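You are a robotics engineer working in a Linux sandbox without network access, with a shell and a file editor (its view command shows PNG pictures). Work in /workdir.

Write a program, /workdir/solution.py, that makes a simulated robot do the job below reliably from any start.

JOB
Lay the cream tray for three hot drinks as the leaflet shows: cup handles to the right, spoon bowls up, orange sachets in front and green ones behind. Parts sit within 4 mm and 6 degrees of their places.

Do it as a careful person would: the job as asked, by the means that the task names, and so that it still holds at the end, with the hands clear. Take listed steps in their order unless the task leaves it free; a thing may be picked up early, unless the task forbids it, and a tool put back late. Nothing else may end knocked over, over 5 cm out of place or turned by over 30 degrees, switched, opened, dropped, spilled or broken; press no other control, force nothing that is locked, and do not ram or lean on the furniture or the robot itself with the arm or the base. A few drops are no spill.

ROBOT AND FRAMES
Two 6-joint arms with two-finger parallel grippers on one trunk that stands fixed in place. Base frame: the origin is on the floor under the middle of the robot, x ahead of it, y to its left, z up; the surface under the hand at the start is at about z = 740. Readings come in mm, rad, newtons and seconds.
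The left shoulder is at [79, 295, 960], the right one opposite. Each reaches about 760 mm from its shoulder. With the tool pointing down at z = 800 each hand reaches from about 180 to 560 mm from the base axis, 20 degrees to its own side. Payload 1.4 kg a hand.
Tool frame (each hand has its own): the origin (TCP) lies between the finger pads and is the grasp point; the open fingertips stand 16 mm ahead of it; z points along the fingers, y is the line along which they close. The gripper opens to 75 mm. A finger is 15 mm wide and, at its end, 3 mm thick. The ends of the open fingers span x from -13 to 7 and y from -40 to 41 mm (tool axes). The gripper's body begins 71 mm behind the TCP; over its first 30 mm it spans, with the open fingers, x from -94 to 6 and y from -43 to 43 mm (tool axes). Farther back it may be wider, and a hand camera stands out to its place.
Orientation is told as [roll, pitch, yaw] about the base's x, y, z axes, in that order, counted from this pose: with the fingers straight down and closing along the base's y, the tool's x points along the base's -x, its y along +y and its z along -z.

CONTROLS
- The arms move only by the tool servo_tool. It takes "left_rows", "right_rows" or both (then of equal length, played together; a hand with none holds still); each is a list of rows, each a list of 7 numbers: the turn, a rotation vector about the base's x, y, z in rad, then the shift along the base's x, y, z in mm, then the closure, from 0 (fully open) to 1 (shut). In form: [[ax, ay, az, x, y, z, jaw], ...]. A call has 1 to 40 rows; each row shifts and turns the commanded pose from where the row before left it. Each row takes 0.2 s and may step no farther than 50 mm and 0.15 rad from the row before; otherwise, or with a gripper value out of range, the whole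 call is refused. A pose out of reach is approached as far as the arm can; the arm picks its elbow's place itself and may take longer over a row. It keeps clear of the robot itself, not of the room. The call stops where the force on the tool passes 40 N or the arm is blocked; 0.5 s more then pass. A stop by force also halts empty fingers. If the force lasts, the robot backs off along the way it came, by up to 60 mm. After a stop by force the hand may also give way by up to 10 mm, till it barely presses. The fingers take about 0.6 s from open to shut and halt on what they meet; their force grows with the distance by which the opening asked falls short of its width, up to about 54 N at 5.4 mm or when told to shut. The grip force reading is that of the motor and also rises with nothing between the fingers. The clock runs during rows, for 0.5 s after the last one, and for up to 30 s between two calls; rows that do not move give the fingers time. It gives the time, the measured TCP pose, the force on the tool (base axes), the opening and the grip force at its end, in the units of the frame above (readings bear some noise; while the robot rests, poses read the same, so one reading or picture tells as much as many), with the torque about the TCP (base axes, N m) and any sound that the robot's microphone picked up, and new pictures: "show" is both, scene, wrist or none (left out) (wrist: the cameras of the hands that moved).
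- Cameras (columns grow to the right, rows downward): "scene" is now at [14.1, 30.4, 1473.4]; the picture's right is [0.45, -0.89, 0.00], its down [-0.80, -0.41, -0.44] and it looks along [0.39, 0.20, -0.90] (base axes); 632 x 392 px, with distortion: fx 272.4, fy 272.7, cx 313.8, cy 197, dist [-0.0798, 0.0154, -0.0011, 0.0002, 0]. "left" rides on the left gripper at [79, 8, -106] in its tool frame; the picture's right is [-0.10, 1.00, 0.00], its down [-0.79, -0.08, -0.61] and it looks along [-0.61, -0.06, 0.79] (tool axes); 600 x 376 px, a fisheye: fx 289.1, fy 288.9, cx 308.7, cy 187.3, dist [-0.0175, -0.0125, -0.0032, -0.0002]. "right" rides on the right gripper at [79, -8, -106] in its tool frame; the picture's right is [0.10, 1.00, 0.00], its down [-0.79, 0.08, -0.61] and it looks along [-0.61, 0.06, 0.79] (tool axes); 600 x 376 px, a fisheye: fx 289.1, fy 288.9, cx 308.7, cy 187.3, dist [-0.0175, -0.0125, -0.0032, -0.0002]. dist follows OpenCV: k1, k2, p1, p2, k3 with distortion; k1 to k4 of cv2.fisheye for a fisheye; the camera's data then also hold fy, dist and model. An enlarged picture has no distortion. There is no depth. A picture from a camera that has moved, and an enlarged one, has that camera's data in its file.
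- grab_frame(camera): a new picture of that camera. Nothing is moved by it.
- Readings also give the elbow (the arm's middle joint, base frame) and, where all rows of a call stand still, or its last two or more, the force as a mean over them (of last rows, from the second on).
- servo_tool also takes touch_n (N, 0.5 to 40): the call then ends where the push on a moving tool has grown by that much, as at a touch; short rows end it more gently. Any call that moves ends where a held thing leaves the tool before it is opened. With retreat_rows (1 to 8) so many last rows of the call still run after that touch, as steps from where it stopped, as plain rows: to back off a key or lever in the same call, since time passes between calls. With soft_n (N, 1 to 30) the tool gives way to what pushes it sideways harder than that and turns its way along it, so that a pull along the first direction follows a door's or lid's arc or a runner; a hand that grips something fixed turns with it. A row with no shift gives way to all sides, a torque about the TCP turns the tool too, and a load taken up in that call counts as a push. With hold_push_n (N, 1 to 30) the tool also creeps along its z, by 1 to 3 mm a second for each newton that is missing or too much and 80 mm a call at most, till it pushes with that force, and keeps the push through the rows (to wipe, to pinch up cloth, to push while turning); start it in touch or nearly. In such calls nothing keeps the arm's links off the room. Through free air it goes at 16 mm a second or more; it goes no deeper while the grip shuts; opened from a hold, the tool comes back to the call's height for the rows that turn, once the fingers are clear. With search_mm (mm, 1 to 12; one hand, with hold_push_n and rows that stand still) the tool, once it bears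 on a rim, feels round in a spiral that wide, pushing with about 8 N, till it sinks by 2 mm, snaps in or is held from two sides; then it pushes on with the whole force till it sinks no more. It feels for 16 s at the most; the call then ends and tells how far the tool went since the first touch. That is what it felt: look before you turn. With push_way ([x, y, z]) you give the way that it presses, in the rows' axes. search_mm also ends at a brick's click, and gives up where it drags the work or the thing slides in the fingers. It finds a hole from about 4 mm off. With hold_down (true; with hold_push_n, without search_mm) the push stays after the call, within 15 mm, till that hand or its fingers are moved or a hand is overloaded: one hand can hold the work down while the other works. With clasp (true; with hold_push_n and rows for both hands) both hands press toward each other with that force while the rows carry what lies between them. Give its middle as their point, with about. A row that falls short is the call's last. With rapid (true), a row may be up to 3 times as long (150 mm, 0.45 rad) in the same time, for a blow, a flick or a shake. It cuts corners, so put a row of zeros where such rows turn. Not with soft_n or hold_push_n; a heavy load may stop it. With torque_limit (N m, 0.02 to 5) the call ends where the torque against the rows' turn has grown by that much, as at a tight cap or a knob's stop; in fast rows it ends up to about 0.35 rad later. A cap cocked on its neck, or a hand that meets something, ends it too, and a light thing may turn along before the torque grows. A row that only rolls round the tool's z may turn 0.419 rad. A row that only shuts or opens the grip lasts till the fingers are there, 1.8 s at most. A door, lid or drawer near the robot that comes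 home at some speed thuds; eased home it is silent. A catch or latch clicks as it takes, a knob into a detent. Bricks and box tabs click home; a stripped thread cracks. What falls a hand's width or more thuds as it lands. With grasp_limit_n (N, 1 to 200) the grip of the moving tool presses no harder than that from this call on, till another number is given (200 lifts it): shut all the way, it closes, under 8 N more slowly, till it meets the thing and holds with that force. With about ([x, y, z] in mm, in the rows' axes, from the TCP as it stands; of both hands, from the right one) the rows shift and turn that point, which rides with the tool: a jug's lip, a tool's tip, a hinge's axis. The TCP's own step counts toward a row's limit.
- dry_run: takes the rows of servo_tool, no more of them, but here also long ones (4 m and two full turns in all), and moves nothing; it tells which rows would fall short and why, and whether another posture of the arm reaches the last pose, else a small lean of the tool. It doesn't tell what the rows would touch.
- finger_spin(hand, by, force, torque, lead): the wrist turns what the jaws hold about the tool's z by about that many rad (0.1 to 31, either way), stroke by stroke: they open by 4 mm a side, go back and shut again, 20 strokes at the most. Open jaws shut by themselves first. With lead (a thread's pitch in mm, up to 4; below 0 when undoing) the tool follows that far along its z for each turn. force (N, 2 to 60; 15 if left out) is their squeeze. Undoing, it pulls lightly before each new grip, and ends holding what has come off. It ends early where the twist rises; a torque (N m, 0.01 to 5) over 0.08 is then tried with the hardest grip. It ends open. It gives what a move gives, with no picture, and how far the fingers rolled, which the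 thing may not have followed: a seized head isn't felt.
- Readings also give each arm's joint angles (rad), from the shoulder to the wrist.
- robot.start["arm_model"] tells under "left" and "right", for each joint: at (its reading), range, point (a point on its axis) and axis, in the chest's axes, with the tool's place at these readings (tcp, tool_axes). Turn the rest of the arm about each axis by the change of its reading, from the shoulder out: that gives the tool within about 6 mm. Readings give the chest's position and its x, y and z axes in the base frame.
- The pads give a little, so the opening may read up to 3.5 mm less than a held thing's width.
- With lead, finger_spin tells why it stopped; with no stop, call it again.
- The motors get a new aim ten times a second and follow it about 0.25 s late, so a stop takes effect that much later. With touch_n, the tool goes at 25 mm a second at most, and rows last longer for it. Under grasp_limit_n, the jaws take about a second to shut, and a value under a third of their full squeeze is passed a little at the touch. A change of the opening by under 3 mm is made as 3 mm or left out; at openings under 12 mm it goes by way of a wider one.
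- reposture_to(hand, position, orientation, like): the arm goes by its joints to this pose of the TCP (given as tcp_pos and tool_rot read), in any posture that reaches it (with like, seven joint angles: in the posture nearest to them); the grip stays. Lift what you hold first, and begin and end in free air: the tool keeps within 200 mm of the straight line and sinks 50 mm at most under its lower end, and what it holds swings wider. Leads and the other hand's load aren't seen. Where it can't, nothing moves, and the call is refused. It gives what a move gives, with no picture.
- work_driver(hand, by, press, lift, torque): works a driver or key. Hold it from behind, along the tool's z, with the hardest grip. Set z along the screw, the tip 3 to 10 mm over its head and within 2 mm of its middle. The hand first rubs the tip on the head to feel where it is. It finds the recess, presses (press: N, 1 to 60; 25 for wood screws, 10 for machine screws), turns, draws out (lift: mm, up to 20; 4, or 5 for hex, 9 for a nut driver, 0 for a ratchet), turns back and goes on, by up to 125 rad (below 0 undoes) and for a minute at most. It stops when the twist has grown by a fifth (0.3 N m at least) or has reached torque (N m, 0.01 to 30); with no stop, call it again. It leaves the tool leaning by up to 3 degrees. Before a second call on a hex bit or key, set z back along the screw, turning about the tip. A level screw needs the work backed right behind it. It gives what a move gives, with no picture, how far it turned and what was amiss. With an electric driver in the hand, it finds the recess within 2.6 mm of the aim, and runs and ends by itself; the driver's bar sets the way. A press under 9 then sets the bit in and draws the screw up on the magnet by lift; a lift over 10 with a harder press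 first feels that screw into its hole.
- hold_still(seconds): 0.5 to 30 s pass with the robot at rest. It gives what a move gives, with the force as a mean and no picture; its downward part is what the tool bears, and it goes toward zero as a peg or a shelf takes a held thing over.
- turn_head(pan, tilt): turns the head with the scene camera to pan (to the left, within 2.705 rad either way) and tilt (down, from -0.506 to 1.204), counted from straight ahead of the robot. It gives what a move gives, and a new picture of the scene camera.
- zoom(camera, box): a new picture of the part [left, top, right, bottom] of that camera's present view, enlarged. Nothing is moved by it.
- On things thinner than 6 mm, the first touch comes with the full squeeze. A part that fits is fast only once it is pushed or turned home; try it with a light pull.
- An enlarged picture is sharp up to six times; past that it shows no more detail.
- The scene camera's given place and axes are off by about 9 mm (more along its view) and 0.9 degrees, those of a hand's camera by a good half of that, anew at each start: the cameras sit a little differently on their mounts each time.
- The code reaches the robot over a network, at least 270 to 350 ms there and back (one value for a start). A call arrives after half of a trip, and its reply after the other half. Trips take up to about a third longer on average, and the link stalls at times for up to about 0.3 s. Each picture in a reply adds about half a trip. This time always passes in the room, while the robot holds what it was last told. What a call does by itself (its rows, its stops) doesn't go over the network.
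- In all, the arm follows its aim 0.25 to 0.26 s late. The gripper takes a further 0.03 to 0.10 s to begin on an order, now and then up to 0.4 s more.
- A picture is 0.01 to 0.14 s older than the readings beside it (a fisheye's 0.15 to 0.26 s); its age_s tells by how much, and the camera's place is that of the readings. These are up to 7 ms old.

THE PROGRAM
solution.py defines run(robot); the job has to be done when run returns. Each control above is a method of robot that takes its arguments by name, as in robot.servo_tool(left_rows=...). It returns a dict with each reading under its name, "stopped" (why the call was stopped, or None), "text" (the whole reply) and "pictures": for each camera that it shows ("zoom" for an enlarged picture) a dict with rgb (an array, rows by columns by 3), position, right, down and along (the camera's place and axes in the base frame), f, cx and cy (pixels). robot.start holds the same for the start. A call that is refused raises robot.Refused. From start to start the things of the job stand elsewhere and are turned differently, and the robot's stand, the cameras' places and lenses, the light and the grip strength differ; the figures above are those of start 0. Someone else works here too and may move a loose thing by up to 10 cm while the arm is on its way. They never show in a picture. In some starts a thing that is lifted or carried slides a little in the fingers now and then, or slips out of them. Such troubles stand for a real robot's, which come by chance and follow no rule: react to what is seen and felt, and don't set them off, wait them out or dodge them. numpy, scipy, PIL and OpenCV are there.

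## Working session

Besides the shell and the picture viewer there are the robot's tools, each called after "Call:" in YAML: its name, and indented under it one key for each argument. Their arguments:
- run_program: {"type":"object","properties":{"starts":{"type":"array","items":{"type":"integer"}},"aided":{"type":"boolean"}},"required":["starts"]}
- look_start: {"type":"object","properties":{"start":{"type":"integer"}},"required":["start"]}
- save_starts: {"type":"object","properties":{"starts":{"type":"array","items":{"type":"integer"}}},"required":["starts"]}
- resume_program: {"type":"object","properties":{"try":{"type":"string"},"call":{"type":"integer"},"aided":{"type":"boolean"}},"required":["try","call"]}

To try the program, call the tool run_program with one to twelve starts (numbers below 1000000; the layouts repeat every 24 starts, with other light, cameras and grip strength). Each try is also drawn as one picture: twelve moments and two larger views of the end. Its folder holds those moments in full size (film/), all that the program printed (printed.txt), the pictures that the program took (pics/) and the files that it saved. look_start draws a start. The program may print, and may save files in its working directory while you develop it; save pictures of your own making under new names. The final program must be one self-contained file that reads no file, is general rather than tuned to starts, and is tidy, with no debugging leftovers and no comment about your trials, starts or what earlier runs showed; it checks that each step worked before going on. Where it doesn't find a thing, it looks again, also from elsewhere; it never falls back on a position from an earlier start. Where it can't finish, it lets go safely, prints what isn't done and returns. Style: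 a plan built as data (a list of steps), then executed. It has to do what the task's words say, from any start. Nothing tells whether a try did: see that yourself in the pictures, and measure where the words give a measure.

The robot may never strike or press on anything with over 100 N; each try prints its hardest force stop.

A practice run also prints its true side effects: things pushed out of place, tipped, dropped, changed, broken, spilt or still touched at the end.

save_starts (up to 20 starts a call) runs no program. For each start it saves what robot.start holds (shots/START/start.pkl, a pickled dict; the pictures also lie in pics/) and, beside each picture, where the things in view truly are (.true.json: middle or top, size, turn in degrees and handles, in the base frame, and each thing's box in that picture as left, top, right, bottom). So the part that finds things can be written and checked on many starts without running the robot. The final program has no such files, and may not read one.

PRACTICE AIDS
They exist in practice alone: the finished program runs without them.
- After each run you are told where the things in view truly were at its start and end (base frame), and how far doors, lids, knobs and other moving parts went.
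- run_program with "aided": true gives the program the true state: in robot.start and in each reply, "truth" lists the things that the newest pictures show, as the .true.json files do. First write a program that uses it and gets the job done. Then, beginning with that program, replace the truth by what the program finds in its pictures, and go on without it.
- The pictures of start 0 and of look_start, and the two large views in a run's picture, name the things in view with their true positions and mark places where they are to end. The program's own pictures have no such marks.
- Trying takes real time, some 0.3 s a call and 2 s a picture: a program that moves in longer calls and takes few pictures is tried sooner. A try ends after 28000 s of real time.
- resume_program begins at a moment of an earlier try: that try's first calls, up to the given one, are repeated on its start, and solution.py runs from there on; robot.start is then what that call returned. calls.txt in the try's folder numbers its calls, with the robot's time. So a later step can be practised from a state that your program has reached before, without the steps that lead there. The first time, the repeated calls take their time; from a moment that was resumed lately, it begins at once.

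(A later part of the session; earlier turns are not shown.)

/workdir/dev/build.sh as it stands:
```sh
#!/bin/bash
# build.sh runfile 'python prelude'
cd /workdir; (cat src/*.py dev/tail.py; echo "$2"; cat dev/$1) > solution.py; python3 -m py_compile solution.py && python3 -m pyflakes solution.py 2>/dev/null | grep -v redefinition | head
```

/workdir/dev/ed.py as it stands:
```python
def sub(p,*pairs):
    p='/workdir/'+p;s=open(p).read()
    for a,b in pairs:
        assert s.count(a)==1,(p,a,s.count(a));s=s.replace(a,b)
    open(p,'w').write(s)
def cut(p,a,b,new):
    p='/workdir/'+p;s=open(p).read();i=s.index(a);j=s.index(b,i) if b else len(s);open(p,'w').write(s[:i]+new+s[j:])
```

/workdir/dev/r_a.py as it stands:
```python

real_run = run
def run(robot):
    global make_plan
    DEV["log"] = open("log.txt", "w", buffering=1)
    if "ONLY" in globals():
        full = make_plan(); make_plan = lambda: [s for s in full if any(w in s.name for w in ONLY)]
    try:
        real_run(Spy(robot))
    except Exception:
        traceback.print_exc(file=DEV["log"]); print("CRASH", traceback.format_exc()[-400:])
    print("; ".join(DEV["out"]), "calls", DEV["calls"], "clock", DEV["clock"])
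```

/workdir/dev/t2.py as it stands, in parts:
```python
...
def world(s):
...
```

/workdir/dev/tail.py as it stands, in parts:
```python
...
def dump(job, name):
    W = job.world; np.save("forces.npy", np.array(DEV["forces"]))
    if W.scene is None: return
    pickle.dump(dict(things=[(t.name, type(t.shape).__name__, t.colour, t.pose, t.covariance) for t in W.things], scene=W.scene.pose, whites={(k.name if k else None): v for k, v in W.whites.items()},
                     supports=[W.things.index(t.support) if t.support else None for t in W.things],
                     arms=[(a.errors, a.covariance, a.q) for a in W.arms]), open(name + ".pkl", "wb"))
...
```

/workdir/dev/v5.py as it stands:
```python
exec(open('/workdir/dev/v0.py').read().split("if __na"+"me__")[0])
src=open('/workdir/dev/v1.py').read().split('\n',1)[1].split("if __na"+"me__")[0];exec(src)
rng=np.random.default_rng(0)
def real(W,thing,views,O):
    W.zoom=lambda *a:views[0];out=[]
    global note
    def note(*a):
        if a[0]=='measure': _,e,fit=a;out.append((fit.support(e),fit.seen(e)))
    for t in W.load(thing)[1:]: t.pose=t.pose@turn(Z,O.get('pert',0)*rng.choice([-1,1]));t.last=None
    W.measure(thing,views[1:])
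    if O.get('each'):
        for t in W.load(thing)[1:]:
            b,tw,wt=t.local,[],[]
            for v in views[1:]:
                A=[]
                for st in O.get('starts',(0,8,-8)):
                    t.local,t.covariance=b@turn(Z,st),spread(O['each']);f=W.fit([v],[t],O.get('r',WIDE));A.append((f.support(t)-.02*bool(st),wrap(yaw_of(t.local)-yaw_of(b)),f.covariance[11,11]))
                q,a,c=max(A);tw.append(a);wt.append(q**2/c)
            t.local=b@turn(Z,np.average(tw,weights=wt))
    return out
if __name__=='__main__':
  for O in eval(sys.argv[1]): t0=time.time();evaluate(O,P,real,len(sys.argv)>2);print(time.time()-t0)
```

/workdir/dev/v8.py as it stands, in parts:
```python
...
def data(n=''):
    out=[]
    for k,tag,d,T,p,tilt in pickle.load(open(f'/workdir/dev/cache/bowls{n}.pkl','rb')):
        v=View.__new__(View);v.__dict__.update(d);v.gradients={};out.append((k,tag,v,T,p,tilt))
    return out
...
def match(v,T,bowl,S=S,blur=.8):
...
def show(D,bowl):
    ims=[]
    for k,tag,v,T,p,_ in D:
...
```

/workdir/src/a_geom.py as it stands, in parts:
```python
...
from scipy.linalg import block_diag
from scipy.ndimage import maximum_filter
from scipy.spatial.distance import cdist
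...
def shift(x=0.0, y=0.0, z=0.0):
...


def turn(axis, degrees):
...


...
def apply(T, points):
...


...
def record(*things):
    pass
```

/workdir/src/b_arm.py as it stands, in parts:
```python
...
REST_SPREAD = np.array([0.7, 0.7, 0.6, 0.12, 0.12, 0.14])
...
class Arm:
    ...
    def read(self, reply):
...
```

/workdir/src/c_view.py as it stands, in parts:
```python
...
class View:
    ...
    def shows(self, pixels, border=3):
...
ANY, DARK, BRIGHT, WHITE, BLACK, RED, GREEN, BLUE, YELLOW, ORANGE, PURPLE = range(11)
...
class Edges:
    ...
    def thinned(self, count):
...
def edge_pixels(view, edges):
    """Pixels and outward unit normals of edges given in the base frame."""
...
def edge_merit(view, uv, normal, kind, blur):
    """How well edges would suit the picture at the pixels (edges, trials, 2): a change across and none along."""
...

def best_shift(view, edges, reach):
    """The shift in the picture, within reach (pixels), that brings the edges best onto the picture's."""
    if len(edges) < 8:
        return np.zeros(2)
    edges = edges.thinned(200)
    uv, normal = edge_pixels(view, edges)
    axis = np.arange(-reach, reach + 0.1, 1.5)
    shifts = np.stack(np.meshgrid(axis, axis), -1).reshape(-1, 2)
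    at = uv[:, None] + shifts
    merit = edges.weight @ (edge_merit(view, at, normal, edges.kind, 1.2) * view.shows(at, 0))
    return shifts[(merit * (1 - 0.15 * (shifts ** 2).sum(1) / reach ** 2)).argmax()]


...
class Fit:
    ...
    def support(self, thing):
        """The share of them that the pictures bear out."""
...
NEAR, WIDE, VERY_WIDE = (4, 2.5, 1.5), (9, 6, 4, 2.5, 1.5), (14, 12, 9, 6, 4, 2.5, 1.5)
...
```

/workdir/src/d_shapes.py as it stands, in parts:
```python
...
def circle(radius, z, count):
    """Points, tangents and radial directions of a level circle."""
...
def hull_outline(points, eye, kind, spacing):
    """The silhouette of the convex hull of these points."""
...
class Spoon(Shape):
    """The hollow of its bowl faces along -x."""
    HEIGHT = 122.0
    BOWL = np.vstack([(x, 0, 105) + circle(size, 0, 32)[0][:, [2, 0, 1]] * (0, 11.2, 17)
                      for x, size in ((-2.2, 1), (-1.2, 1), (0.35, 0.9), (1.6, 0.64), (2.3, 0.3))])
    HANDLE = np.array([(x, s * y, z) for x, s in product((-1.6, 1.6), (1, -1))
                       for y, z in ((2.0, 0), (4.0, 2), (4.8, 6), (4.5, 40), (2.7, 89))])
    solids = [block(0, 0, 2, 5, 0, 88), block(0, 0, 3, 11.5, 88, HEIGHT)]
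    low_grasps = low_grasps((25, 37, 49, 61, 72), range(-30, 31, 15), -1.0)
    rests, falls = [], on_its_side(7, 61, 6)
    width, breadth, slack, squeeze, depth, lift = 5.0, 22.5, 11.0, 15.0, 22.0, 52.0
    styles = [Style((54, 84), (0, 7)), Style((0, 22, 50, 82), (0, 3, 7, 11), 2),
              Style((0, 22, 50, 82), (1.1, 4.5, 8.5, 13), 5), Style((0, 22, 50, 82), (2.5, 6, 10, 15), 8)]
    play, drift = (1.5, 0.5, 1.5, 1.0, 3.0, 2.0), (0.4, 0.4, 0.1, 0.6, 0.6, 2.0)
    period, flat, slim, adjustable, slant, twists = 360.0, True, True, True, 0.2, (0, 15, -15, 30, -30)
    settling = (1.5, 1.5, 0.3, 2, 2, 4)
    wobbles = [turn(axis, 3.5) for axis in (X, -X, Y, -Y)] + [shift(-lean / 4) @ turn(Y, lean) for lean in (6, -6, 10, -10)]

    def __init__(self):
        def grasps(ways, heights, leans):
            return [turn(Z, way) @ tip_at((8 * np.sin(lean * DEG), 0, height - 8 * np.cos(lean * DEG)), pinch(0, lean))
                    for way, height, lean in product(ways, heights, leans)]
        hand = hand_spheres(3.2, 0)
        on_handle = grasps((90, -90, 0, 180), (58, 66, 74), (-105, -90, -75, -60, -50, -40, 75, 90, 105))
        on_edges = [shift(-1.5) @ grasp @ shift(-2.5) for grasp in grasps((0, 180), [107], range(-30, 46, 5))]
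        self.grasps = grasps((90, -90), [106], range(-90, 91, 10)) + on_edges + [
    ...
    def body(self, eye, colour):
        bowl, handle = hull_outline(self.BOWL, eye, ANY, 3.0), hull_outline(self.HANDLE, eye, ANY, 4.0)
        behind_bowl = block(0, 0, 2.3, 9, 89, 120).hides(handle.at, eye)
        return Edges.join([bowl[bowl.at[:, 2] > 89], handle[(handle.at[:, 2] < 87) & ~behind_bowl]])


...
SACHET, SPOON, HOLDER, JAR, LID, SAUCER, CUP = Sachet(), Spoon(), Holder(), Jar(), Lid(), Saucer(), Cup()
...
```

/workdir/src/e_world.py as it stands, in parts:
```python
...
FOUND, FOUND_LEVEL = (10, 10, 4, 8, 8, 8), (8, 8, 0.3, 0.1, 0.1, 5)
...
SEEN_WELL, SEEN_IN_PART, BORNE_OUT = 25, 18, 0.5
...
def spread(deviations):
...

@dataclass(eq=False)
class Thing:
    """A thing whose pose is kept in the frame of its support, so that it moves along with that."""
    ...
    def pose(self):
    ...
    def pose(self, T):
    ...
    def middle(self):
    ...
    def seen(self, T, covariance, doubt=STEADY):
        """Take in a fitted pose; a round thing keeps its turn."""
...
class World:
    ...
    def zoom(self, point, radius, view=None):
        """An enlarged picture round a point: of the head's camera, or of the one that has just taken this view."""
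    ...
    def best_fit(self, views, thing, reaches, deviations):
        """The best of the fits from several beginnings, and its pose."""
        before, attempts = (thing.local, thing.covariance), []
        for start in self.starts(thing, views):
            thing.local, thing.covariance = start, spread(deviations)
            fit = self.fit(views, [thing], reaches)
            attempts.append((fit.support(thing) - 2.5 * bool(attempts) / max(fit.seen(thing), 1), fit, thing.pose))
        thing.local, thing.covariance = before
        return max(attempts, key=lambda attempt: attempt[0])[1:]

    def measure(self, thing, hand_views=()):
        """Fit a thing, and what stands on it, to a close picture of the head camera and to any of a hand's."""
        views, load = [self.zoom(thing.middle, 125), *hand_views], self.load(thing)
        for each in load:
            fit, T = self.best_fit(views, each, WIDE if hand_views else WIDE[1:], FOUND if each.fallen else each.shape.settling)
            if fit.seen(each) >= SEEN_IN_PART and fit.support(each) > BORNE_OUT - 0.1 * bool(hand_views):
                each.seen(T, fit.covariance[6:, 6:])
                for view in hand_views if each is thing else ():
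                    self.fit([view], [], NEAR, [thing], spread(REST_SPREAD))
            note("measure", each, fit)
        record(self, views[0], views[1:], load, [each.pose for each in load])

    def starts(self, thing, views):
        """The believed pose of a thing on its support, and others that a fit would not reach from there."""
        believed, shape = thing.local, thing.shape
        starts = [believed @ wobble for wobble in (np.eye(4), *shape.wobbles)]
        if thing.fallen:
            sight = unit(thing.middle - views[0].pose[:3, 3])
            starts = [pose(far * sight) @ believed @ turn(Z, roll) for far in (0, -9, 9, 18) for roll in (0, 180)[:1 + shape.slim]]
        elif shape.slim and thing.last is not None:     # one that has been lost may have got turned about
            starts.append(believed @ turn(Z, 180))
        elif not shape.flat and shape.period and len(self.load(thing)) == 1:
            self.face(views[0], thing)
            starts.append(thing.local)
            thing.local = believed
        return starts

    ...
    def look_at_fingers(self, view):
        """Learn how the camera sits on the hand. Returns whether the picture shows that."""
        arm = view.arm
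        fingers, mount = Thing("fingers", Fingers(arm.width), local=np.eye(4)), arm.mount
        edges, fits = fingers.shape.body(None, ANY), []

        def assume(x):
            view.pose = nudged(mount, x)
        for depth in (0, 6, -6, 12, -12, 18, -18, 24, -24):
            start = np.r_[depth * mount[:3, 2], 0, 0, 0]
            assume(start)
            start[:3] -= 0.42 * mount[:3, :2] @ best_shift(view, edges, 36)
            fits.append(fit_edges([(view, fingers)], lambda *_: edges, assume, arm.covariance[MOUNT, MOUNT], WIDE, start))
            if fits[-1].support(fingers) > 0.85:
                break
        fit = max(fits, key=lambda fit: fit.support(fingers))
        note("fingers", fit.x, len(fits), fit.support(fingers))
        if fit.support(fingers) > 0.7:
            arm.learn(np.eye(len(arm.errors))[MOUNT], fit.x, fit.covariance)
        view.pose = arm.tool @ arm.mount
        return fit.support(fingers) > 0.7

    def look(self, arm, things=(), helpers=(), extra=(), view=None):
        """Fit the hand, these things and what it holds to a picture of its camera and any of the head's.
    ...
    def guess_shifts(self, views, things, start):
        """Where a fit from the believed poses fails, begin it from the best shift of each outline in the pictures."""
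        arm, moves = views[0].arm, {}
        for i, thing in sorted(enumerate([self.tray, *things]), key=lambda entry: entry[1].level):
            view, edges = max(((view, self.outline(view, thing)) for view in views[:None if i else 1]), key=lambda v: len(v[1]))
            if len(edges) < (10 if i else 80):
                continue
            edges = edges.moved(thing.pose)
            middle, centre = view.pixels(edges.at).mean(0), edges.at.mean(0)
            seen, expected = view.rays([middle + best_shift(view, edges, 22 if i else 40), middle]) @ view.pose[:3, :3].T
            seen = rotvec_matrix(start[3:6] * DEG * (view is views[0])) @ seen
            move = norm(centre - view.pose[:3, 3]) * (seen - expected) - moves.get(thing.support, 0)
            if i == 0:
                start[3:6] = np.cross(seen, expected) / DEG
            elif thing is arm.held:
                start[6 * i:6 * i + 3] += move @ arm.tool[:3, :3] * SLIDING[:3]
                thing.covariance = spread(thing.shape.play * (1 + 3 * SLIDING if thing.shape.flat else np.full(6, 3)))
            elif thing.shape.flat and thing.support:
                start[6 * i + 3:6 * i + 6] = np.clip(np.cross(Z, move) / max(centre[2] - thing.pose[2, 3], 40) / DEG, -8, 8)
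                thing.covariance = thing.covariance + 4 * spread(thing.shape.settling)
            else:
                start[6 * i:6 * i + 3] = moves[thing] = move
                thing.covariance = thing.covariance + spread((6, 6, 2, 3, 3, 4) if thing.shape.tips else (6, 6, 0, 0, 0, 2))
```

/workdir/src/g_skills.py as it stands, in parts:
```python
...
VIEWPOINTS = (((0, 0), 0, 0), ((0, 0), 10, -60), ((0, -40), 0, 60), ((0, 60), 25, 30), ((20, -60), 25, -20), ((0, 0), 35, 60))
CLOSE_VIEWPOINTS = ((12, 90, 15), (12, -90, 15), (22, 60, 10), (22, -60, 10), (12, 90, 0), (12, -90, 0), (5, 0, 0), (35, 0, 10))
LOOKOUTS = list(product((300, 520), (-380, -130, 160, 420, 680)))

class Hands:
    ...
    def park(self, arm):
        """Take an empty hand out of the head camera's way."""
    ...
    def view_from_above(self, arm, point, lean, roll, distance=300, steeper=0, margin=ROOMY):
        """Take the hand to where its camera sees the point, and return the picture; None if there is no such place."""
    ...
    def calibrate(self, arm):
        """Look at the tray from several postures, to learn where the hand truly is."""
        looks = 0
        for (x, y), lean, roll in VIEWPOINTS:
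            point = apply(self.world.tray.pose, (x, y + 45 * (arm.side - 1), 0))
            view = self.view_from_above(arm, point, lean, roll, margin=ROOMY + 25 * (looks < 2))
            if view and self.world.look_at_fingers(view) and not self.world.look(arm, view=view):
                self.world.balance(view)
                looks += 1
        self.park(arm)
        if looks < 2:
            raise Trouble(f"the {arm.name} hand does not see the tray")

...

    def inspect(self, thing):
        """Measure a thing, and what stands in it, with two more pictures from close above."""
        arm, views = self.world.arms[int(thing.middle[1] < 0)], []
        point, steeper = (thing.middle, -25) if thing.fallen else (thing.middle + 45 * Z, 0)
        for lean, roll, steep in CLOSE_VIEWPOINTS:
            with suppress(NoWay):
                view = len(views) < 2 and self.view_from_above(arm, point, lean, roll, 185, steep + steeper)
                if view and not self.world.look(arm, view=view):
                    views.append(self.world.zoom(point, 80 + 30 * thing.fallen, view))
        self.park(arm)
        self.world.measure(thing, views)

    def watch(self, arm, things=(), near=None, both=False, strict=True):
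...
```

View /workdir/m.png

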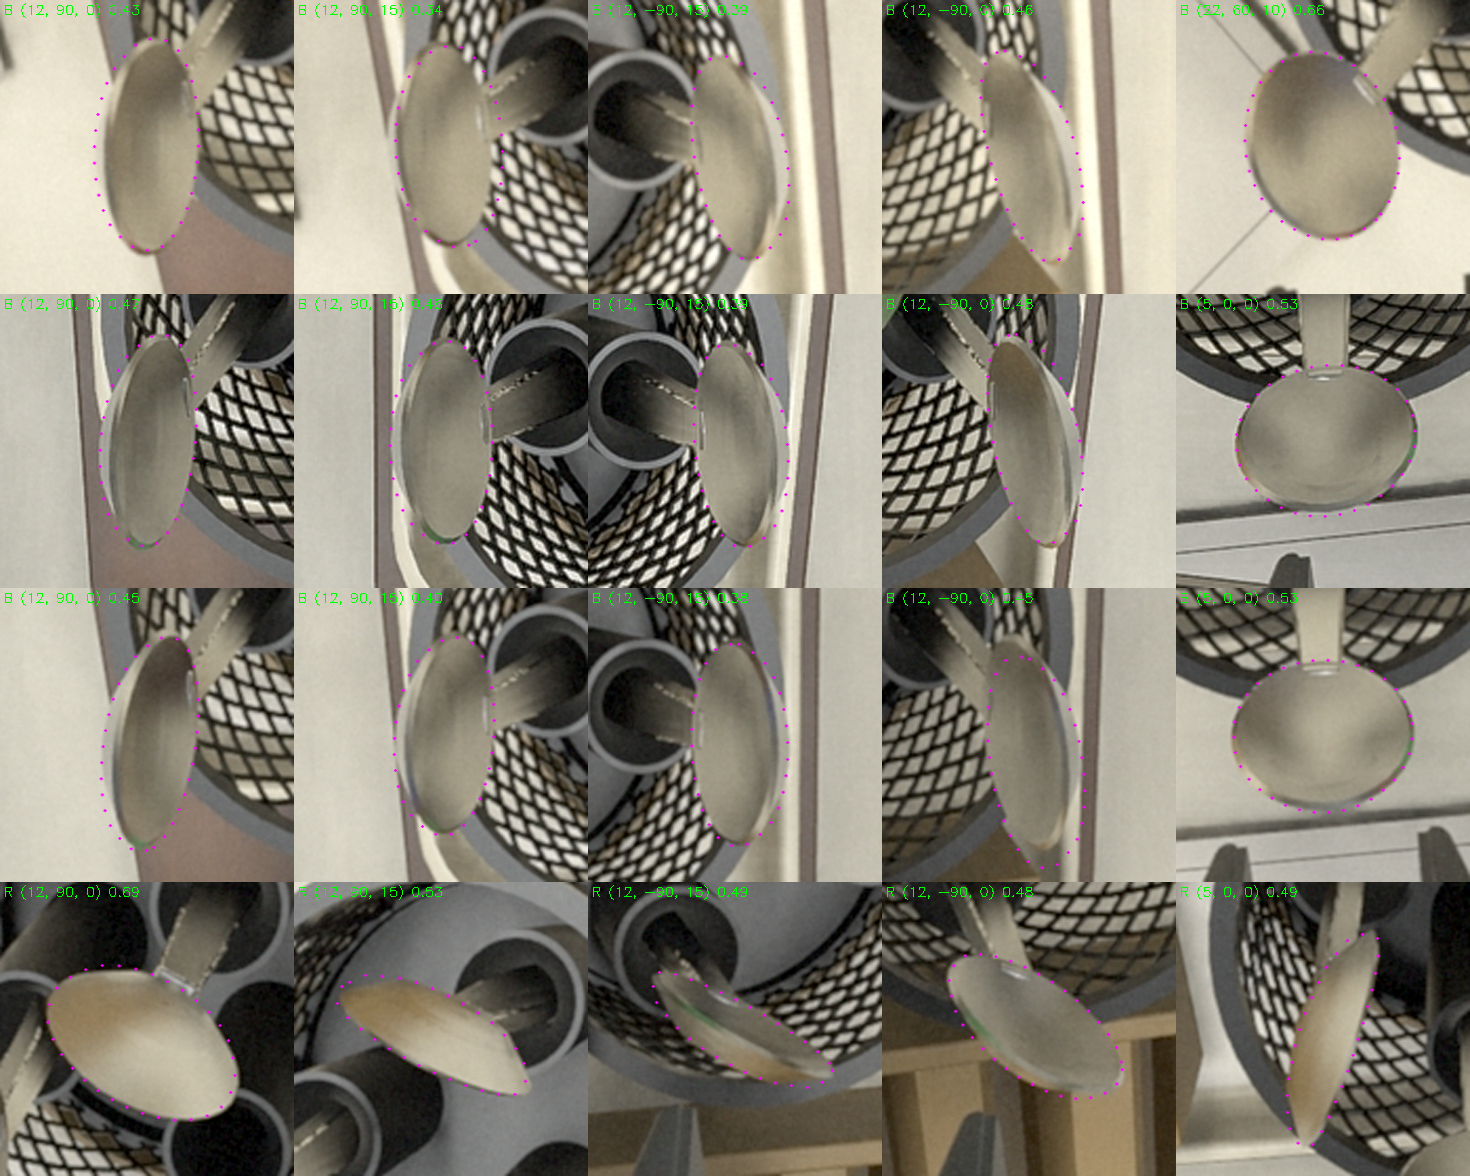

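```bash
cd /workdir; cat > dev/v9.py <<'EOF'
exec(open('/workdir/dev/v8.py').read().rsplit("if __na"+"me__==",1)[0])
from scipy.optimize import minimize
def bowl(p):
    a,b,egg,rim,depth,ex,tilt=p;out=[]
    for x,s in [(0,1),(rim,1)]+[(rim+depth*(1-s**ex),s) for s in (.95,.85,.7,.5,.25)]:
        c=circle(s,0,40)[0];z=b*c[:,1];out.append(np.c_[x-2.2+tilt*z/17+0*z,a*c[:,0]*(1+egg*c[:,1]),105+z])
    return np.vstack(out)
D=data();Sh=[match(v,T,SPOON.BOWL)[1] for _,_,v,T,_,_ in D];ax=np.arange(-4,4.1,.5);S2=np.stack(np.meshgrid(ax,ax),-1).reshape(-1,2)
def score(B): return np.mean([match(v,T,B,S2+s)[0] for (_,_,v,T,_,_),s in zip(D,Sh)])
print('old',score(SPOON.BOWL))
p=np.array([11.1,17,0,.5,3.5,2,0]);st=np.array([.15,.4,.03,.3,.5,.6,.4]);fix=[int(i) for i in sys.argv[1:]];best=score(bowl(p));print(best)
for it in range(7):
    for i in range(len(p)):
        if i in fix: continue
        for sg in (1,-1):
            moved=False
            while True:
                q=p.copy();q[i]+=sg*st[i];c=score(bowl(q)) if q[3]>=0 else 0
                if c>best: p,best,moved=q,c,True
                else: break
            if moved: break
    if it%2: st*=.6
    print(p.round(3),round(best,4),flush=True)
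pickle.dump(bowl(p),open(f'/tmp/bowl{len(fix)}.pkl','wb'))
EOF
(timeout 550 python3 dev/v9.py > /tmp/a.txt 2>&1 & timeout 550 python3 dev/v9.py 2 6 > /tmp/b.txt 2>&1; wait); cat /tmp/a.txt /tmp/b.txt
```

```text
old 0.5193654601854479
0.5301556622223094
[11.55 17.    0.    0.5   5.    2.    0.  ] 0.5737
[11.55 17.4   0.    0.5   5.    2.    0.  ] 0.5767
[11.46 17.4   0.    0.5   5.    2.    0.  ] 0.5797
[11.46 17.4   0.    0.5   5.    2.    0.  ] 0.5797
[11.46 17.4   0.01  0.5   4.82  2.22  0.  ] 0.5822
[11.41 17.4   0.01  0.39  4.82  2.22  0.  ] 0.5838
[11.47 17.49  0.02  0.39  4.82  2.22  0.  ] 0.585
old 0.5193654601854479
0.5301556622223094
[11.55 17.    0.    0.5   5.    2.    0.  ] 0.5737
[11.55 17.4   0.    0.5   5.    2.    0.  ] 0.5767
[11.46 17.4   0.    0.5   5.    2.    0.  ] 0.5797
[11.46 17.4   0.    0.5   5.    2.    0.  ] 0.5797
[11.46 17.4   0.    0.39  5.    2.22  0.  ] 0.5813
[11.46 17.4   0.    0.28  5.    2.22  0.  ] 0.5825
[11.53 17.49  0.    0.28  4.89  2.35  0.  ] 0.5848
```

```bash
cd /workdir; cat > dev/v10.py <<'EOF'
exec(open('/workdir/dev/v9.py').read().split("D=data()")[0])
D=data('1');yaws=np.arange(-10,10.1,1.)
def run(B,blur):
    R={};ax=np.arange(-5,5.1,1.);S2=np.stack(np.meshgrid(ax,ax),-1).reshape(-1,2)
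    for k,tag,v,T,p,tilt in D:
        s=match(v,T,B)[1];R[k,p,tag]=np.array([match(v,T@turn(Z,y),B,S2+s,blur)[0] for y in yaws])
    def est(m): m=np.convolve(np.pad(m,2,'edge'),[.1,.25,.3,.25,.1],'valid');return yaws[m.argmax()]
    A,B_,C,E=(12,90,15),(12,-90,15),(12,90,0),(12,-90,0)
    for tags in ([A],[B_],[C],[E],[A,B_],[C,E],[A,B_,C,E]):
        o=[]
        for k in range(3):
            e=np.array([est(sum(R[k,p,t] for t in tags if (k,p,t) in R)) for p in {q[1] for q in R if q[0]==k and q[2] in tags}]);o.append(f'{"BRL"[k]} {e.mean():+.1f} {e.std():.1f} {np.abs(e).max():.0f}')
        print(tags,*o,sep='  |  ',flush=True)
run(*eval(sys.argv[1]))
EOF
(python3 dev/v10.py "SPOON.BOWL,.8" > /tmp/a.txt 2>&1 & python3 dev/v10.py "bowl([11.5,17.5,0,.3,4.9,2.3,0]),.8" > /tmp/b.txt 2>&1; wait); cat /tmp/a.txt /tmp/b.txt; python3 - <<'EOF'
exec(open('/workdir/dev/v9.py').read().split("D=data()")[0])
D=data();ps=sorted({d[4] for d in D if d[0]==0});pr=sorted({d[4] for d in D if d[0]==1})
show([d for d in D if d[0]==0 and d[4] in (ps[0],ps[-1])]+[d for d in D if d[0]==1 and d[4]==pr[-1]],bowl([11.5,17.5,0,.3,4.9,2.3,0]))
EOF
```

```text
[(12, 90, 15)]  |  B -1.6 2.5 8  |  R +0.5 0.8 2  |  L +0.7 3.2 8
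[(12, -90, 15)]  |  B +0.8 2.2 5  |  R +0.3 1.0 3  |  L +0.3 0.7 1
[(12, 90, 0)]  |  B -2.2 2.9 8  |  R -0.1 0.7 2  |  L +2.2 1.6 6
[(12, -90, 0)]  |  B +1.0 2.5 7  |  R -0.9 1.5 4  |  L -0.6 1.0 2
[(12, 90, 15), (12, -90, 15)]  |  B -0.4 2.2 7  |  R +0.4 0.6 2  |  L +0.2 0.6 1
[(12, 90, 0), (12, -90, 0)]  |  B -0.3 1.8 6  |  R -0.5 0.8 2  |  L +0.6 0.7 2
[(12, 90, 15), (12, -90, 15), (12, 90, 0), (12, -90, 0)]  |  B -0.3 1.9 6  |  R +0.0 0.6 2  |  L +0.4 0.6 1
[(12, 90, 15)]  |  B -0.8 1.9 6  |  R +0.6 0.5 2  |  L +0.8 1.6 6
[(12, -90, 15)]  |  B +0.3 1.6 5  |  R +0.2 0.6 2  |  L +0.4 0.9 2
[(12, 90, 0)]  |  B -0.9 1.7 7  |  R -0.1 0.6 1  |  L -0.1 0.6 1
[(12, -90, 0)]  |  B -0.2 1.4 7  |  R +0.4 0.8 2  |  L -0.1 0.9 3
[(12, 90, 15), (12, -90, 15)]  |  B -0.1 0.8 3  |  R +0.2 0.5 1  |  L +0.3 0.5 1
[(12, 90, 0), (12, -90, 0)]  |  B -0.2 0.5 1  |  R +0.1 0.6 1  |  L +0.1 0.4 1
[(12, 90, 15), (12, -90, 15), (12, 90, 0), (12, -90, 0)]  |  B -0.1 0.5 1  |  R +0.2 0.5 1  |  L +0.0 0.3 1
```

View /workdir/m.png

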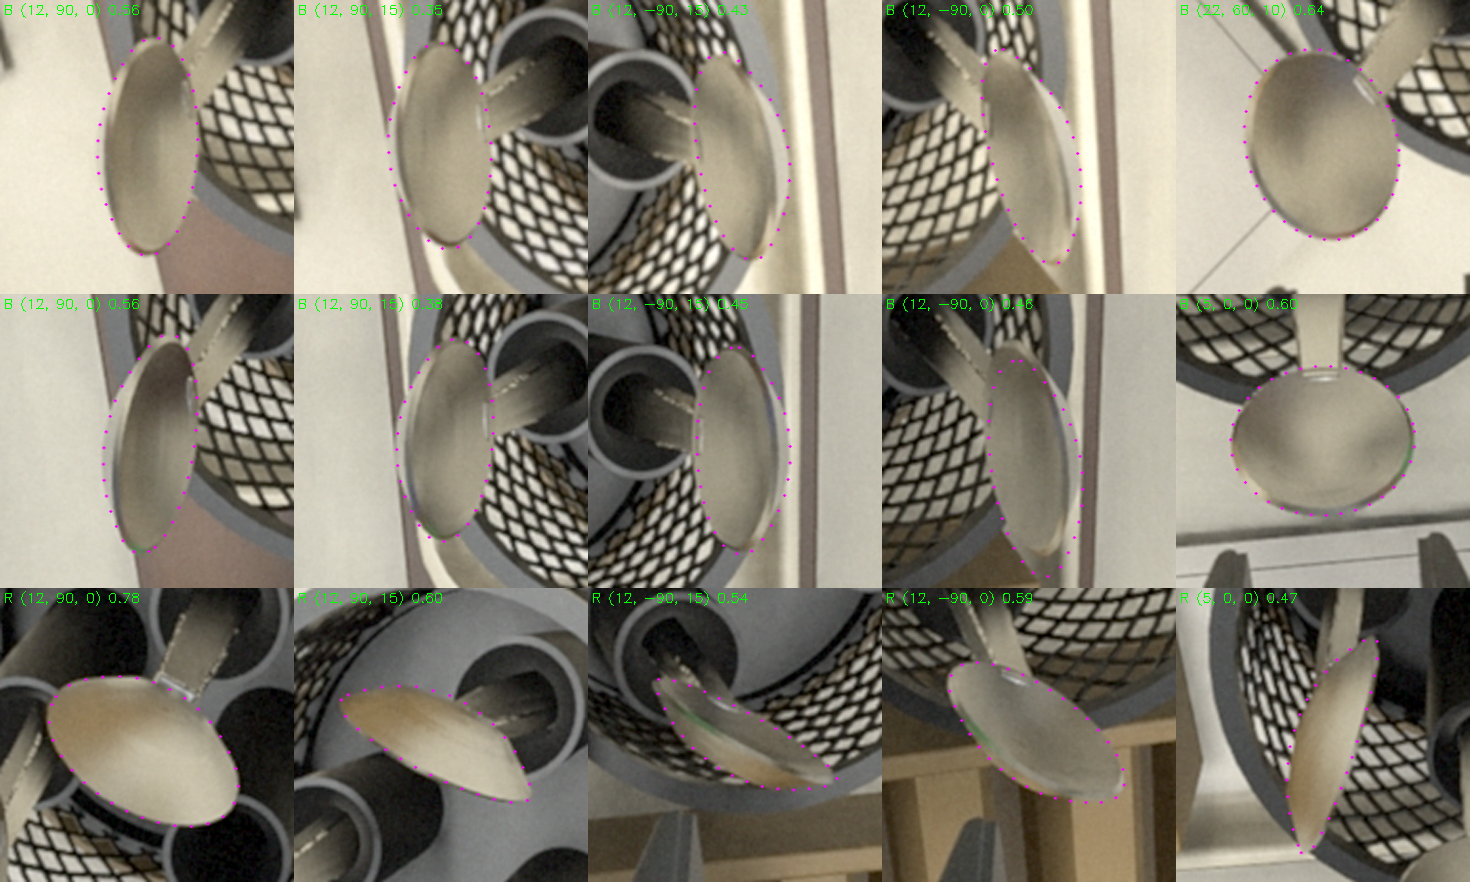

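```bash
cd /workdir/dev; grep -h -A8 '"little spoon"' ../shots/0/pics/*scene.true.json | tr -d '\n ' | cut -c1-400; echo; cat > e.py <<'EOF'
from ed import *
sub('src/d_shapes.py',
('''    BOWL = np.vstack([(x, 0, 105) + circle(size, 0, 32)[0][:, [2, 0, 1]] * (0, 11.2, 17)
                      for x, size in ((-2.2, 1), (-1.2, 1), (0.35, 0.9), (1.6, 0.64), (2.3, 0.3))])
''','''    BOWL = np.vstack([(x, 0, 104.6) + circle(size, 0, 40)[0][:, [2, 0, 1]] * (0, 11.5, 17.5)
                      for x, size in ((-2.5, 1), (-2.2, 1), (-0.67, 0.85), (0.54, 0.7), (1.7, 0.5), (2.5, 0.25))])
'''),
('(0.4, 0.4, 0.1, 0.6, 0.6, 2.0)','(0.4, 0.4, 0.1, 0.6, 0.6, 1.0)'))
cut('src/c_view.py','def best_shift(','@dataclass(eq=False)\nclass Fit','''def best_shift(view, edges, reach, blur=1.2):
    """The shift in the picture, within reach (pixels), that brings the edges best onto the picture's; and its merit."""
    edges = edges.thinned(200)
    uv, normal = edge_pixels(view, edges)
    axis = np.arange(-reach, reach + 0.1, 1.25 * blur)
    shifts = np.stack(np.meshgrid(axis, axis), -1).reshape(-1, 2)
    at = uv[:, None] + shifts
    merit = edges.weight @ (edge_merit(view, at, normal, edges.kind, blur) * view.shows(at, 0)) / edges.weight.sum()
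    best = (merit * (1 - 0.15 * (shifts ** 2).sum(1) / reach ** 2)).argmax()
    return shifts[best], merit[best]


''')
sub('src/e_world.py',
('best_shift(view, edges, 36)','best_shift(view, edges, 36)[0]'),
('best_shift(view, edges, 22 if i else 40)','best_shift(view, edges, 22 if i else 40)[0]'))
cut('src/e_world.py','    def measure(','    def starts(','''    def untwist(self, views, spoon):
        """Turn a spoon about its axis till its bowl suits the pictures best; in each it may shift a little."""
        poses = spoon.pose @ np.array([turn(Z, yaw) for yaw in np.arange(-27.0, 28)])
        merits = [sum(best_shift(view, hull_outline(apply(T, SPOON.BOWL), view.pose[:3, 3], ANY, 1.0), 18, 0.8)[1]
                      for view in views) for T in poses]
        spoon.pose = poses[gaussian_filter1d(merits, 1.2).argmax()]

    def measure(self, thing, hand_views=()):
        """Fit a thing, and what stands on it, to a close picture of the head camera and to any of a hand's."""
        views, load = [self.zoom(thing.middle, 125), *hand_views], self.load(thing)
        for each in load:
            twists = len(hand_views) > 1 and each.shape is SPOON and not each.fallen
            for _ in range(1 + twists):
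                fit, T = self.best_fit(views, each, WIDE if hand_views else WIDE[1:], FOUND if each.fallen else each.shape.settling)
                if fit.seen(each) >= SEEN_IN_PART and fit.support(each) > BORNE_OUT - 0.1 * bool(hand_views):
                    each.seen(T, fit.covariance[6:, 6:])
                    for view in hand_views if each is thing else ():
                        self.fit([view], [], NEAR, [thing], spread(REST_SPREAD))
                if twists:
                    self.untwist(hand_views, each)
            note("measure", each, fit)
        record(self, views[0], views[1:], load, [each.pose for each in load])

''')
sub('src/a_geom.py',('import maximum_filter','import gaussian_filter1d, maximum_filter'))
EOF
python3 e.py; cd ..; (python3 dev/v5.py "[dict(tags=[A,B],pert=12)]" 1 > /tmp/a.txt 2>&1 & python3 dev/v5.py "[dict(tags=[C,(12,-90,0)],pert=12)]" 1 > /tmp/b.txt 2>&1; wait); cat /tmp/a.txt /tmp/b.txt
```

```text
{"time_s":0.0,"things":[{"name":"creamguesttray","centre":[420.0,270.0,768.0],"size":[400.0,260.0,38.0],"yaw":-90.0,"tilt":0,"foot_top_z":[749.0,787.0],"box":[227,108,378,220]},{"name":"redsaucer","centre":[387.0,739.0,757.0],"size":[110.0,110.0,20.0],"yaw":-95.0,"tilt":15,"foot_top_z":[732.0,782.0]},{"name":"redcup","centre":[366.0,5.0,775.0],"size":[96.0,72.0,53.0],"yaw":60.0,"tilt":0,"foot_top_

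034_start109/v10.pkl [ 0.   -0.64  0.48 -3.09 -2.25  0.76 59.  ]
034_start109/v31.pkl [  3.     1.99  -0.32   0.67   0.     0.6  428.  ]
034_start150/v01.pkl [ 0.   -4.85 -1.67  4.52  5.95  0.66 62.  ]
{'tags': [(12, 90, 15), (12, -90, 15)], 'pert': 12}
   B 37 [-0.2 -0.2 -0.  -0.3  0.8 60.4] [0.9 0.6 1.3 1.4] [4.9 1.9 4.5 5.9] 0.66
   R 30 [ 0.5  0.   0.5  0.2  0.8 68.7] [0.6 0.4 0.4 0.4] [1.4 1.2 1.3 0.9] 0.71
   L 18 [ 0.5 -0.4  0.3  0.2  0.8 65.5] [0.7 0.5 0.5 0.5] [1.5 1.5 1.3 1.1] 0.71
   H 37 [  0.6  -0.1   0.2   0.    0.7 460.6] [0.6 0.4 0.5 0. ] [2.  1.1 1.2 0. ] 0.59
190.00923871994019
034_start109/v19.pkl [  1.   -14.69  -5.69   5.66  19.13   0.77  43.  ]
034_start109/v22.pkl [ 0.   -9.35 -1.51 47.11  9.39  0.74 57.  ]
034_start109/v25.pkl [ 2.   -2.5  -6.54 -0.61  3.92  0.7  71.  ]
034_start128/v01.pkl [  0.   -12.    -2.68 -30.29  13.1    0.67  66.  ]
034_start136/v04.pkl [  0.   -12.42   2.62 -56.43  15.43   0.79  33.  ]
034_start139/v04.pkl [ 0.   -2.17 -0.09  0.41 -0.83  0.81 64.  ]
034_start150/v01.pkl [  0.   -15.55  -0.81 -43.26  19.08   0.73  67.  ]
034_start150/v02.pkl [  0.    -6.24  -3.32 -56.45   5.73   0.69  48.  ]
{'tags': [(12, 90, 0), (12, -90, 0)], 'pert': 12}
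   B 36 [-1.8 -0.2 -4.   1.3  0.8 62.9] [ 4.   1.  17.3  4.9] [15.6  3.3 56.4 19.1] 0.67
   R 31 [-0.4 -0.4  0.3  0.7  0.9 73.8] [2.7 1.1 1.1 3.4] [14.7  5.7  5.7 19.1] 0.73
   L 18 [-0.  -0.7 -0.1  0.4  0.8 72.7] [1.  1.5 0.5 0.9] [2.5 6.5 0.9 3.9] 0.7
   H 37 [  0.2  -0.1   0.1   0.    0.7 458.5] [0.7 0.4 0.7 0. ] [1.5 1.2 1.3 0. ] 0.63
194.44584226608276
```

```bash
cd /workdir/dev; cat > e.py <<'EOF'
from ed import *
cut('src/e_world.py','    def untwist(','    def starts(','''    def untwist(self, views, spoon, coarseness):
        """Turn a spoon about its axis till its bowl suits the pictures best; in each it may shift a little."""
        poses = spoon.pose @ np.array([turn(Z, yaw) for yaw in coarseness * np.arange(-9, 10)])
        merits = [sum(best_shift(view, hull_outline(apply(T, SPOON.BOWL), view.pose[:3, 3], ANY, 1.0),
                                 14 * coarseness, 0.5 + 0.3 * coarseness)[1] for view in views) for T in poses]
        spoon.pose = poses[gaussian_filter1d(merits, 1.2 / coarseness).argmax()]

    def measure(self, thing, hand_views=()):
        """Fit a thing, and what stands on it, to a close picture of the head camera and to any of a hand's."""
        views, load = [self.zoom(thing.middle, 125), *hand_views], self.load(thing)
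        for each in load:
            twists = len(hand_views) > 1 and each.shape is SPOON and not each.fallen
            if twists:
                self.untwist(hand_views, each, 3)
            fit, T = self.best_fit(views, each, WIDE if hand_views else WIDE[1:], FOUND if each.fallen else each.shape.settling)
            if fit.seen(each) >= SEEN_IN_PART and fit.support(each) > BORNE_OUT - 0.1 * bool(hand_views):
                each.seen(T, fit.covariance[6:, 6:])
                for view in hand_views if each is thing else ():
                    self.fit([view], [], NEAR, [thing], spread(REST_SPREAD))
            if twists:
                self.untwist(hand_views, each, 1)
            note("measure", each, fit)
        record(self, views[0], views[1:], load, [each.pose for each in load])

''')
sub('src/e_world.py',('attempts.append((fit.support(thing) - 2.5 * bool(attempts) / max(fit.seen(thing), 1), fit, thing.pose))','attempts.append(((fit.support(thing) - 0.4) * fit.seen(thing) - 2.5 * bool(attempts), fit, thing.pose))'))
EOF
python3 e.py; cd ..; (python3 dev/v5.py "[dict(tags=[A,B],pert=12)]" 1 > /tmp/a.txt 2>&1 & python3 dev/v5.py "[dict(tags=[C,(12,-90,0)],pert=12)]" 1 > /tmp/b.txt 2>&1; wait); cat /tmp/a.txt /tmp/b.txt
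```

```text
034_start109/v07.pkl [  0.    -1.17  -3.59 -26.14   3.     0.55  60.  ]
034_start109/v07.pkl [ 2.    1.89 -1.01  0.87 -0.01  0.83 64.  ]
034_start109/v31.pkl [  3.     1.99  -0.32   0.67   0.     0.6  428.  ]
034_start128/v01.pkl [ 0.   -0.17 -0.65 -3.69 -0.31  0.81 72.  ]
{'tags': [(12, 90, 15), (12, -90, 15)], 'pert': 12}
   B 37 [-0.  -0.3 -0.7 -0.4  0.8 60.7] [0.6 0.7 4.4 1. ] [ 1.2  3.6 26.1  3. ] 0.55
   R 30 [ 0.5 -0.   0.4  0.2  0.9 68.5] [0.6 0.5 0.5 0.5] [1.4 1.3 1.3 1. ] 0.71
   L 18 [ 0.5 -0.4  0.3  0.2  0.8 65.3] [0.8 0.5 0.5 0.5] [1.9 1.4 1.4 0.8] 0.76
   H 37 [  0.6  -0.1   0.2   0.    0.7 460.7] [0.6 0.4 0.5 0. ] [2.  1.1 1.2 0. ] 0.59
100.74475836753845
034_start109/v10.pkl [  0.    -1.77  -0.02 -18.26  -2.     0.5   60.  ]
034_start109/v16.pkl [ 0.   -0.94 -1.46 -9.61 -1.81  0.66 53.  ]
034_start109/v22.pkl [ 0.   -8.95 -1.61 17.73  9.03  0.72 50.  ]
034_start109/v25.pkl [  0.    -4.55   1.21 -26.03   1.91   0.65  60.  ]
034_start139/v04.pkl [ 0.   -2.17 -0.12  0.83 -0.88  0.86 64.  ]
034_start139/v05.pkl [ 0.   -2.11  0.39  0.69 -0.67  0.78 59.  ]
034_start139/v06.pkl [ 0.   -1.47  2.56 18.58  0.92  0.65 62.  ]
{'tags': [(12, 90, 0), (12, -90, 0)], 'pert': 12}
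   B 37 [-0.7 -0.1 -0.3 -0.   0.8 63.9] [1.7 0.7 6.9 1.8] [ 9.   2.6 26.   9. ] 0.5
   R 30 [ 0.1 -0.1  0.2  0.   0.9 75.5] [0.6 0.4 0.6 0.4] [1.7 1.  1.4 0.9] 0.75
   L 18 [ 0.2 -0.3  0.   0.2  0.8 73.7] [0.9 0.6 0.5 0.4] [1.9 1.3 1.1 1. ] 0.69
   H 37 [  0.2  -0.1   0.1   0.    0.7 458.5] [0.7 0.4 0.7 0. ] [1.5 1.2 1.3 0. ] 0.63
99.88572382926941
```

```bash
cd /workdir/dev; cat > e.py <<'EOF'
from ed import *
cut('src/e_world.py','    def untwist(','    def starts(','''    def untwist(self, views, spoon):
        """Turn a spoon about its axis till its bowl suits the pictures best; in each it may shift a little."""
        poses = spoon.pose @ np.array([turn(Z, yaw) for yaw in np.arange(-8, 9)])
        merits = [sum(best_shift(view, hull_outline(apply(T, SPOON.BOWL), view.pose[:3, 3], ANY, 1.0), 9, 0.8)[1]
                      for view in views) for T in poses]
        spoon.pose = poses[gaussian_filter1d(merits, 1.2).argmax()]

    def measure(self, thing, hand_views=()):
        """Fit a thing, and what stands on it, to a close picture of the head camera and to any of a hand's."""
        views, load = [self.zoom(thing.middle, 125), *hand_views], self.load(thing)
        for each in load:
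            fit, T = self.best_fit(views, each, WIDE if hand_views else WIDE[1:], FOUND if each.fallen else each.shape.settling)
            if fit.seen(each) >= SEEN_IN_PART and fit.support(each) > BORNE_OUT - 0.1 * bool(hand_views):
                each.seen(T, fit.covariance[6:, 6:])
                for view in hand_views if each is thing else ():
                    self.fit([view], [], NEAR, [thing], spread(REST_SPREAD))
                if len(hand_views) > 1 and each.shape is SPOON and not each.fallen:
                    self.untwist(hand_views, each)
            note("measure", each, fit)
        record(self, views[0], views[1:], load, [each.pose for each in load])

''')
sub('src/e_world.py',('''- 2.5 * bool(attempts), fit, thing.pose))
''','''- 2.5 * bool(attempts), fit, thing.pose))
            if fit.support(thing) > 0.85 and not thing.fallen:
                break
'''))
sub('src/d_shapes.py',('''    wobbles = [turn(axis, 3.5) for axis in (X, -X, Y, -Y)] + [shift(-lean / 4) @ turn(Y, lean) for lean in (6, -6, 10, -10)]
''','''    LEANS = [turn(axis, 3.5) for axis in (0 * X, X, -X, Y, -Y)] + [shift(-lean / 4) @ turn(Y, lean) for lean in (6, -6, 10, -10)]
    wobbles = [lean @ turn(Z, twist) for twist, lean in product((0, 11, -11), LEANS)][1:]
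'''),('hull_outline(self.BOWL, eye, ANY, 3.0)','hull_outline(self.BOWL, eye, ANY, float(__import__("os").environ.get("SP",3)))'))
EOF
python3 e.py; cd ..; (SP=2 python3 dev/v5.py "[dict(tags=[A,B],pert=12)]" 1 > /tmp/a.txt 2>&1 & python3 dev/v5.py "[dict(tags=[A,B],pert=12)]" 1 > /tmp/b.txt 2>&1; wait); cat /tmp/a.txt /tmp/b.txt
```

```text
034_start109/v07.pkl [ 0.   -0.07 -0.08 -3.5   0.72  0.79 87.  ]
034_start109/v07.pkl [ 2.    1.82 -0.93  0.88 -0.07  0.79 89.  ]
034_start109/v31.pkl [  3.     1.99  -0.32   0.67   0.     0.6  428.  ]
{'tags': [(12, 90, 15), (12, -90, 15)], 'pert': 12}
   B 37 [-0.  -0.2 -0.2 -0.5  0.8 84.7] [0.6 0.5 1.  0.9] [1.4 1.1 3.5 2.3] 0.74
   R 30 [ 0.5 -0.   0.4  0.2  0.8 94.5] [0.6 0.4 0.5 0.5] [1.7 0.8 1.8 0.9] 0.71
   L 18 [ 0.5 -0.4  0.3  0.2  0.9 91.6] [0.8 0.5 0.4 0.5] [1.8 1.3 1.1 0.8] 0.79
   H 37 [  0.6  -0.1   0.2   0.    0.7 460.7] [0.6 0.4 0.5 0. ] [2.  1.1 1.2 0. ] 0.59
163.87084245681763
034_start109/v07.pkl [ 2.    1.91 -0.99  0.59 -0.    0.81 64.  ]
034_start109/v31.pkl [  3.     1.99  -0.32   0.67   0.     0.6  428.  ]
034_start139/v04.pkl [  0.    -1.59  -1.51 -17.3   -0.09   0.78  54.  ]
034_start145/v05.pkl [ 1.    1.64 -2.64 41.7  -1.44  0.61 70.  ]
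{'tags': [(12, 90, 15), (12, -90, 15)], 'pert': 12}
   B 37 [ 0.  -0.2 -0.7 -0.5  0.8 60.8] [0.6 0.5 2.9 0.8] [ 1.6  1.5 17.3  2.4] 0.69
   R 30 [ 0.6 -0.1  1.9  0.2  0.8 68.5] [0.6 0.6 7.4 0.5] [ 1.8  2.6 41.7  1.4] 0.61
   L 18 [ 0.6 -0.4  0.3  0.3  0.8 65.3] [0.8 0.6 0.5 0.5] [1.9 1.4 1.1 0.9] 0.73
   H 37 [  0.6  -0.1   0.2   0.    0.7 460.7] [0.6 0.4 0.5 0. ] [2.  1.1 1.2 0. ] 0.59
155.87118792533875
```

```bash
cd /workdir; (SP=2 python3 dev/v5.py "[dict(tags=[A,B]),dict(tags=[C,(12,-90,0)],pert=7)]" 1 > /tmp/a.txt 2>&1 & SP=1.5 python3 dev/v5.py "[dict(tags=[A,B],pert=16),dict(tags=[C,(12,-90,0)],pert=7)]" 1 > /tmp/b.txt 2>&1; wait); cat /tmp/a.txt /tmp/b.txt
```

```text
034_start109/v31.pkl [  3.     2.01  -0.3    0.48   0.     0.6  414.  ]
{'tags': [(12, 90, 15), (12, -90, 15)]}
   B 37 [ 0.  -0.2 -0.2 -0.5  0.8 84.6] [0.6 0.4 0.9 0.8] [1.4 1.3 2.5 2.3] 0.76
   R 30 [ 0.5 -0.   0.3  0.2  0.9 94.3] [0.6 0.4 0.5 0.5] [1.5 1.3 1.2 0.9] 0.71
   L 18 [ 0.5 -0.4  0.2  0.3  0.8 91.8] [0.9 0.5 0.4 0.6] [1.8 1.3 0.9 1.9] 0.78
   H 37 [  0.6  -0.1   0.2   0.    0.7 458.6] [0.6 0.4 0.5 0. ] [2.  1.1 1.3 0. ] 0.59
198.1036982536316
034_start139/v04.pkl [ 0.   -2.27 -0.49  0.51 -0.56  0.82 88.  ]
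{'tags': [(12, 90, 0), (12, -90, 0)], 'pert': 7}
   B 37 [-0.2 -0.2 -0.1 -0.4  0.8 90. ] [0.7 0.5 0.7 0.9] [2.3 1.3 1.7 2.5] 0.76
   R 30 [  0.1  -0.2   0.2   0.    0.9 103.3] [0.6 0.4 0.6 0.4] [1.7 1.  1.4 0.9] 0.78
   L 18 [  0.2  -0.3  -0.1   0.1   0.8 101.4] [0.9 0.6 0.6 0.4] [2.  1.2 1.1 0.8] 0.75
   H 37 [  0.2  -0.1   0.1   0.    0.7 456.9] [0.7 0.5 0.7 0. ] [1.5 1.3 1.7 0. ] 0.64
206.76018929481506
034_start109/v31.pkl [  3.     2.    -0.34   0.66   0.     0.6  429.  ]
{'tags': [(12, 90, 15), (12, -90, 15)], 'pert': 16}
   B 37 [  0.   -0.2  -0.2  -0.4   0.8 108.7] [0.6 0.4 0.9 0.8] [1.3 1.1 2.9 2.3] 0.71
   R 30 [  0.5  -0.    0.4   0.1   0.8 120.8] [0.6 0.4 0.5 0.5] [1.8 0.8 2.  1.4] 0.64
   L 18 [  0.5  -0.4   0.4   0.2   0.8 115.7] [0.8 0.5 0.4 0.5] [1.7 1.5 1.4 0.8] 0.69
   H 37 [  0.6  -0.1   0.2   0.    0.7 461.2] [0.6 0.4 0.4 0. ] [2.  1.2 0.8 0. ] 0.59
286.969340801239
034_start139/v04.pkl [  0.    -2.12  -0.01   0.86  -0.97   0.81 114.  ]
034_start139/v05.pkl [  0.    -2.02   0.35   1.22  -0.65   0.79 106.  ]
{'tags': [(12, 90, 0), (12, -90, 0)], 'pert': 7}
   B 37 [ -0.2  -0.2  -0.1  -0.5   0.8 114.8] [0.7 0.5 0.7 0.9] [2.1 1.5 1.6 2.6] 0.76
   R 30 [  0.1  -0.2   0.1  -0.    0.9 132.1] [0.6 0.4 0.5 0.4] [1.7 1.1 1.4 0.8] 0.78
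   L 18 [  0.2  -0.2  -0.    0.1   0.8 128.3] [0.9 0.6 0.6 0.4] [1.9 1.3 1.1 1.1] 0.76
   H 37 [  0.2  -0.1   0.1   0.    0.7 456.9] [0.7 0.5 0.7 0. ] [1.5 1.3 1.7 0. ] 0.64
189.13755321502686
```

```bash
cd /workdir/dev; cat > e.py <<'EOF'
from ed import *
sub('src/d_shapes.py',('float(__import__("os").environ.get("SP",3))','1.8'))
cut('src/g_skills.py','CLOSE_VIEWPOINTS =','LOOKOUTS','CLOSE_VIEWPOINTS = ((12, 90, 0), (12, 90, 15), (22, 60, 10), (5, 20, 0), (35, 20, 10))\n')
cut('src/g_skills.py','    def inspect(','        self.park(arm)\n        self.world.measure','''    def inspect(self, thing):
        """Measure a thing, and what stands in it, with a further picture from close above on either side."""
        arm, views = self.world.arms[int(thing.middle[1] < 0)], []
        point, steeper = (thing.middle, -10) if thing.fallen else (thing.middle + 45 * Z, 0)
        for side in (1, -1):
            for lean, roll, steep in CLOSE_VIEWPOINTS:
                with suppress(NoWay):
                    view = self.view_from_above(arm, point, lean, side * roll, 185, steep + steeper)
                    if view and not self.world.look(arm, view=view):
                        views.append(self.world.zoom(point, 80 + 30 * thing.fallen, view))
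                        break
''')
EOF
python3 e.py; cd ..; P=1 W=holder,spoon TRUE=1 python3 dev/smoke.py 13; dev/build.sh r_a.py 'ONLY=("sachet","holder","spoon");DROP={"sachet":(4,),"spoon":(4,)}'
```

```text
13 13 [470 120] 313 [0.66 1.42] sspo20rH rel sspo26rH As6l As1l As1l Ah8l
```

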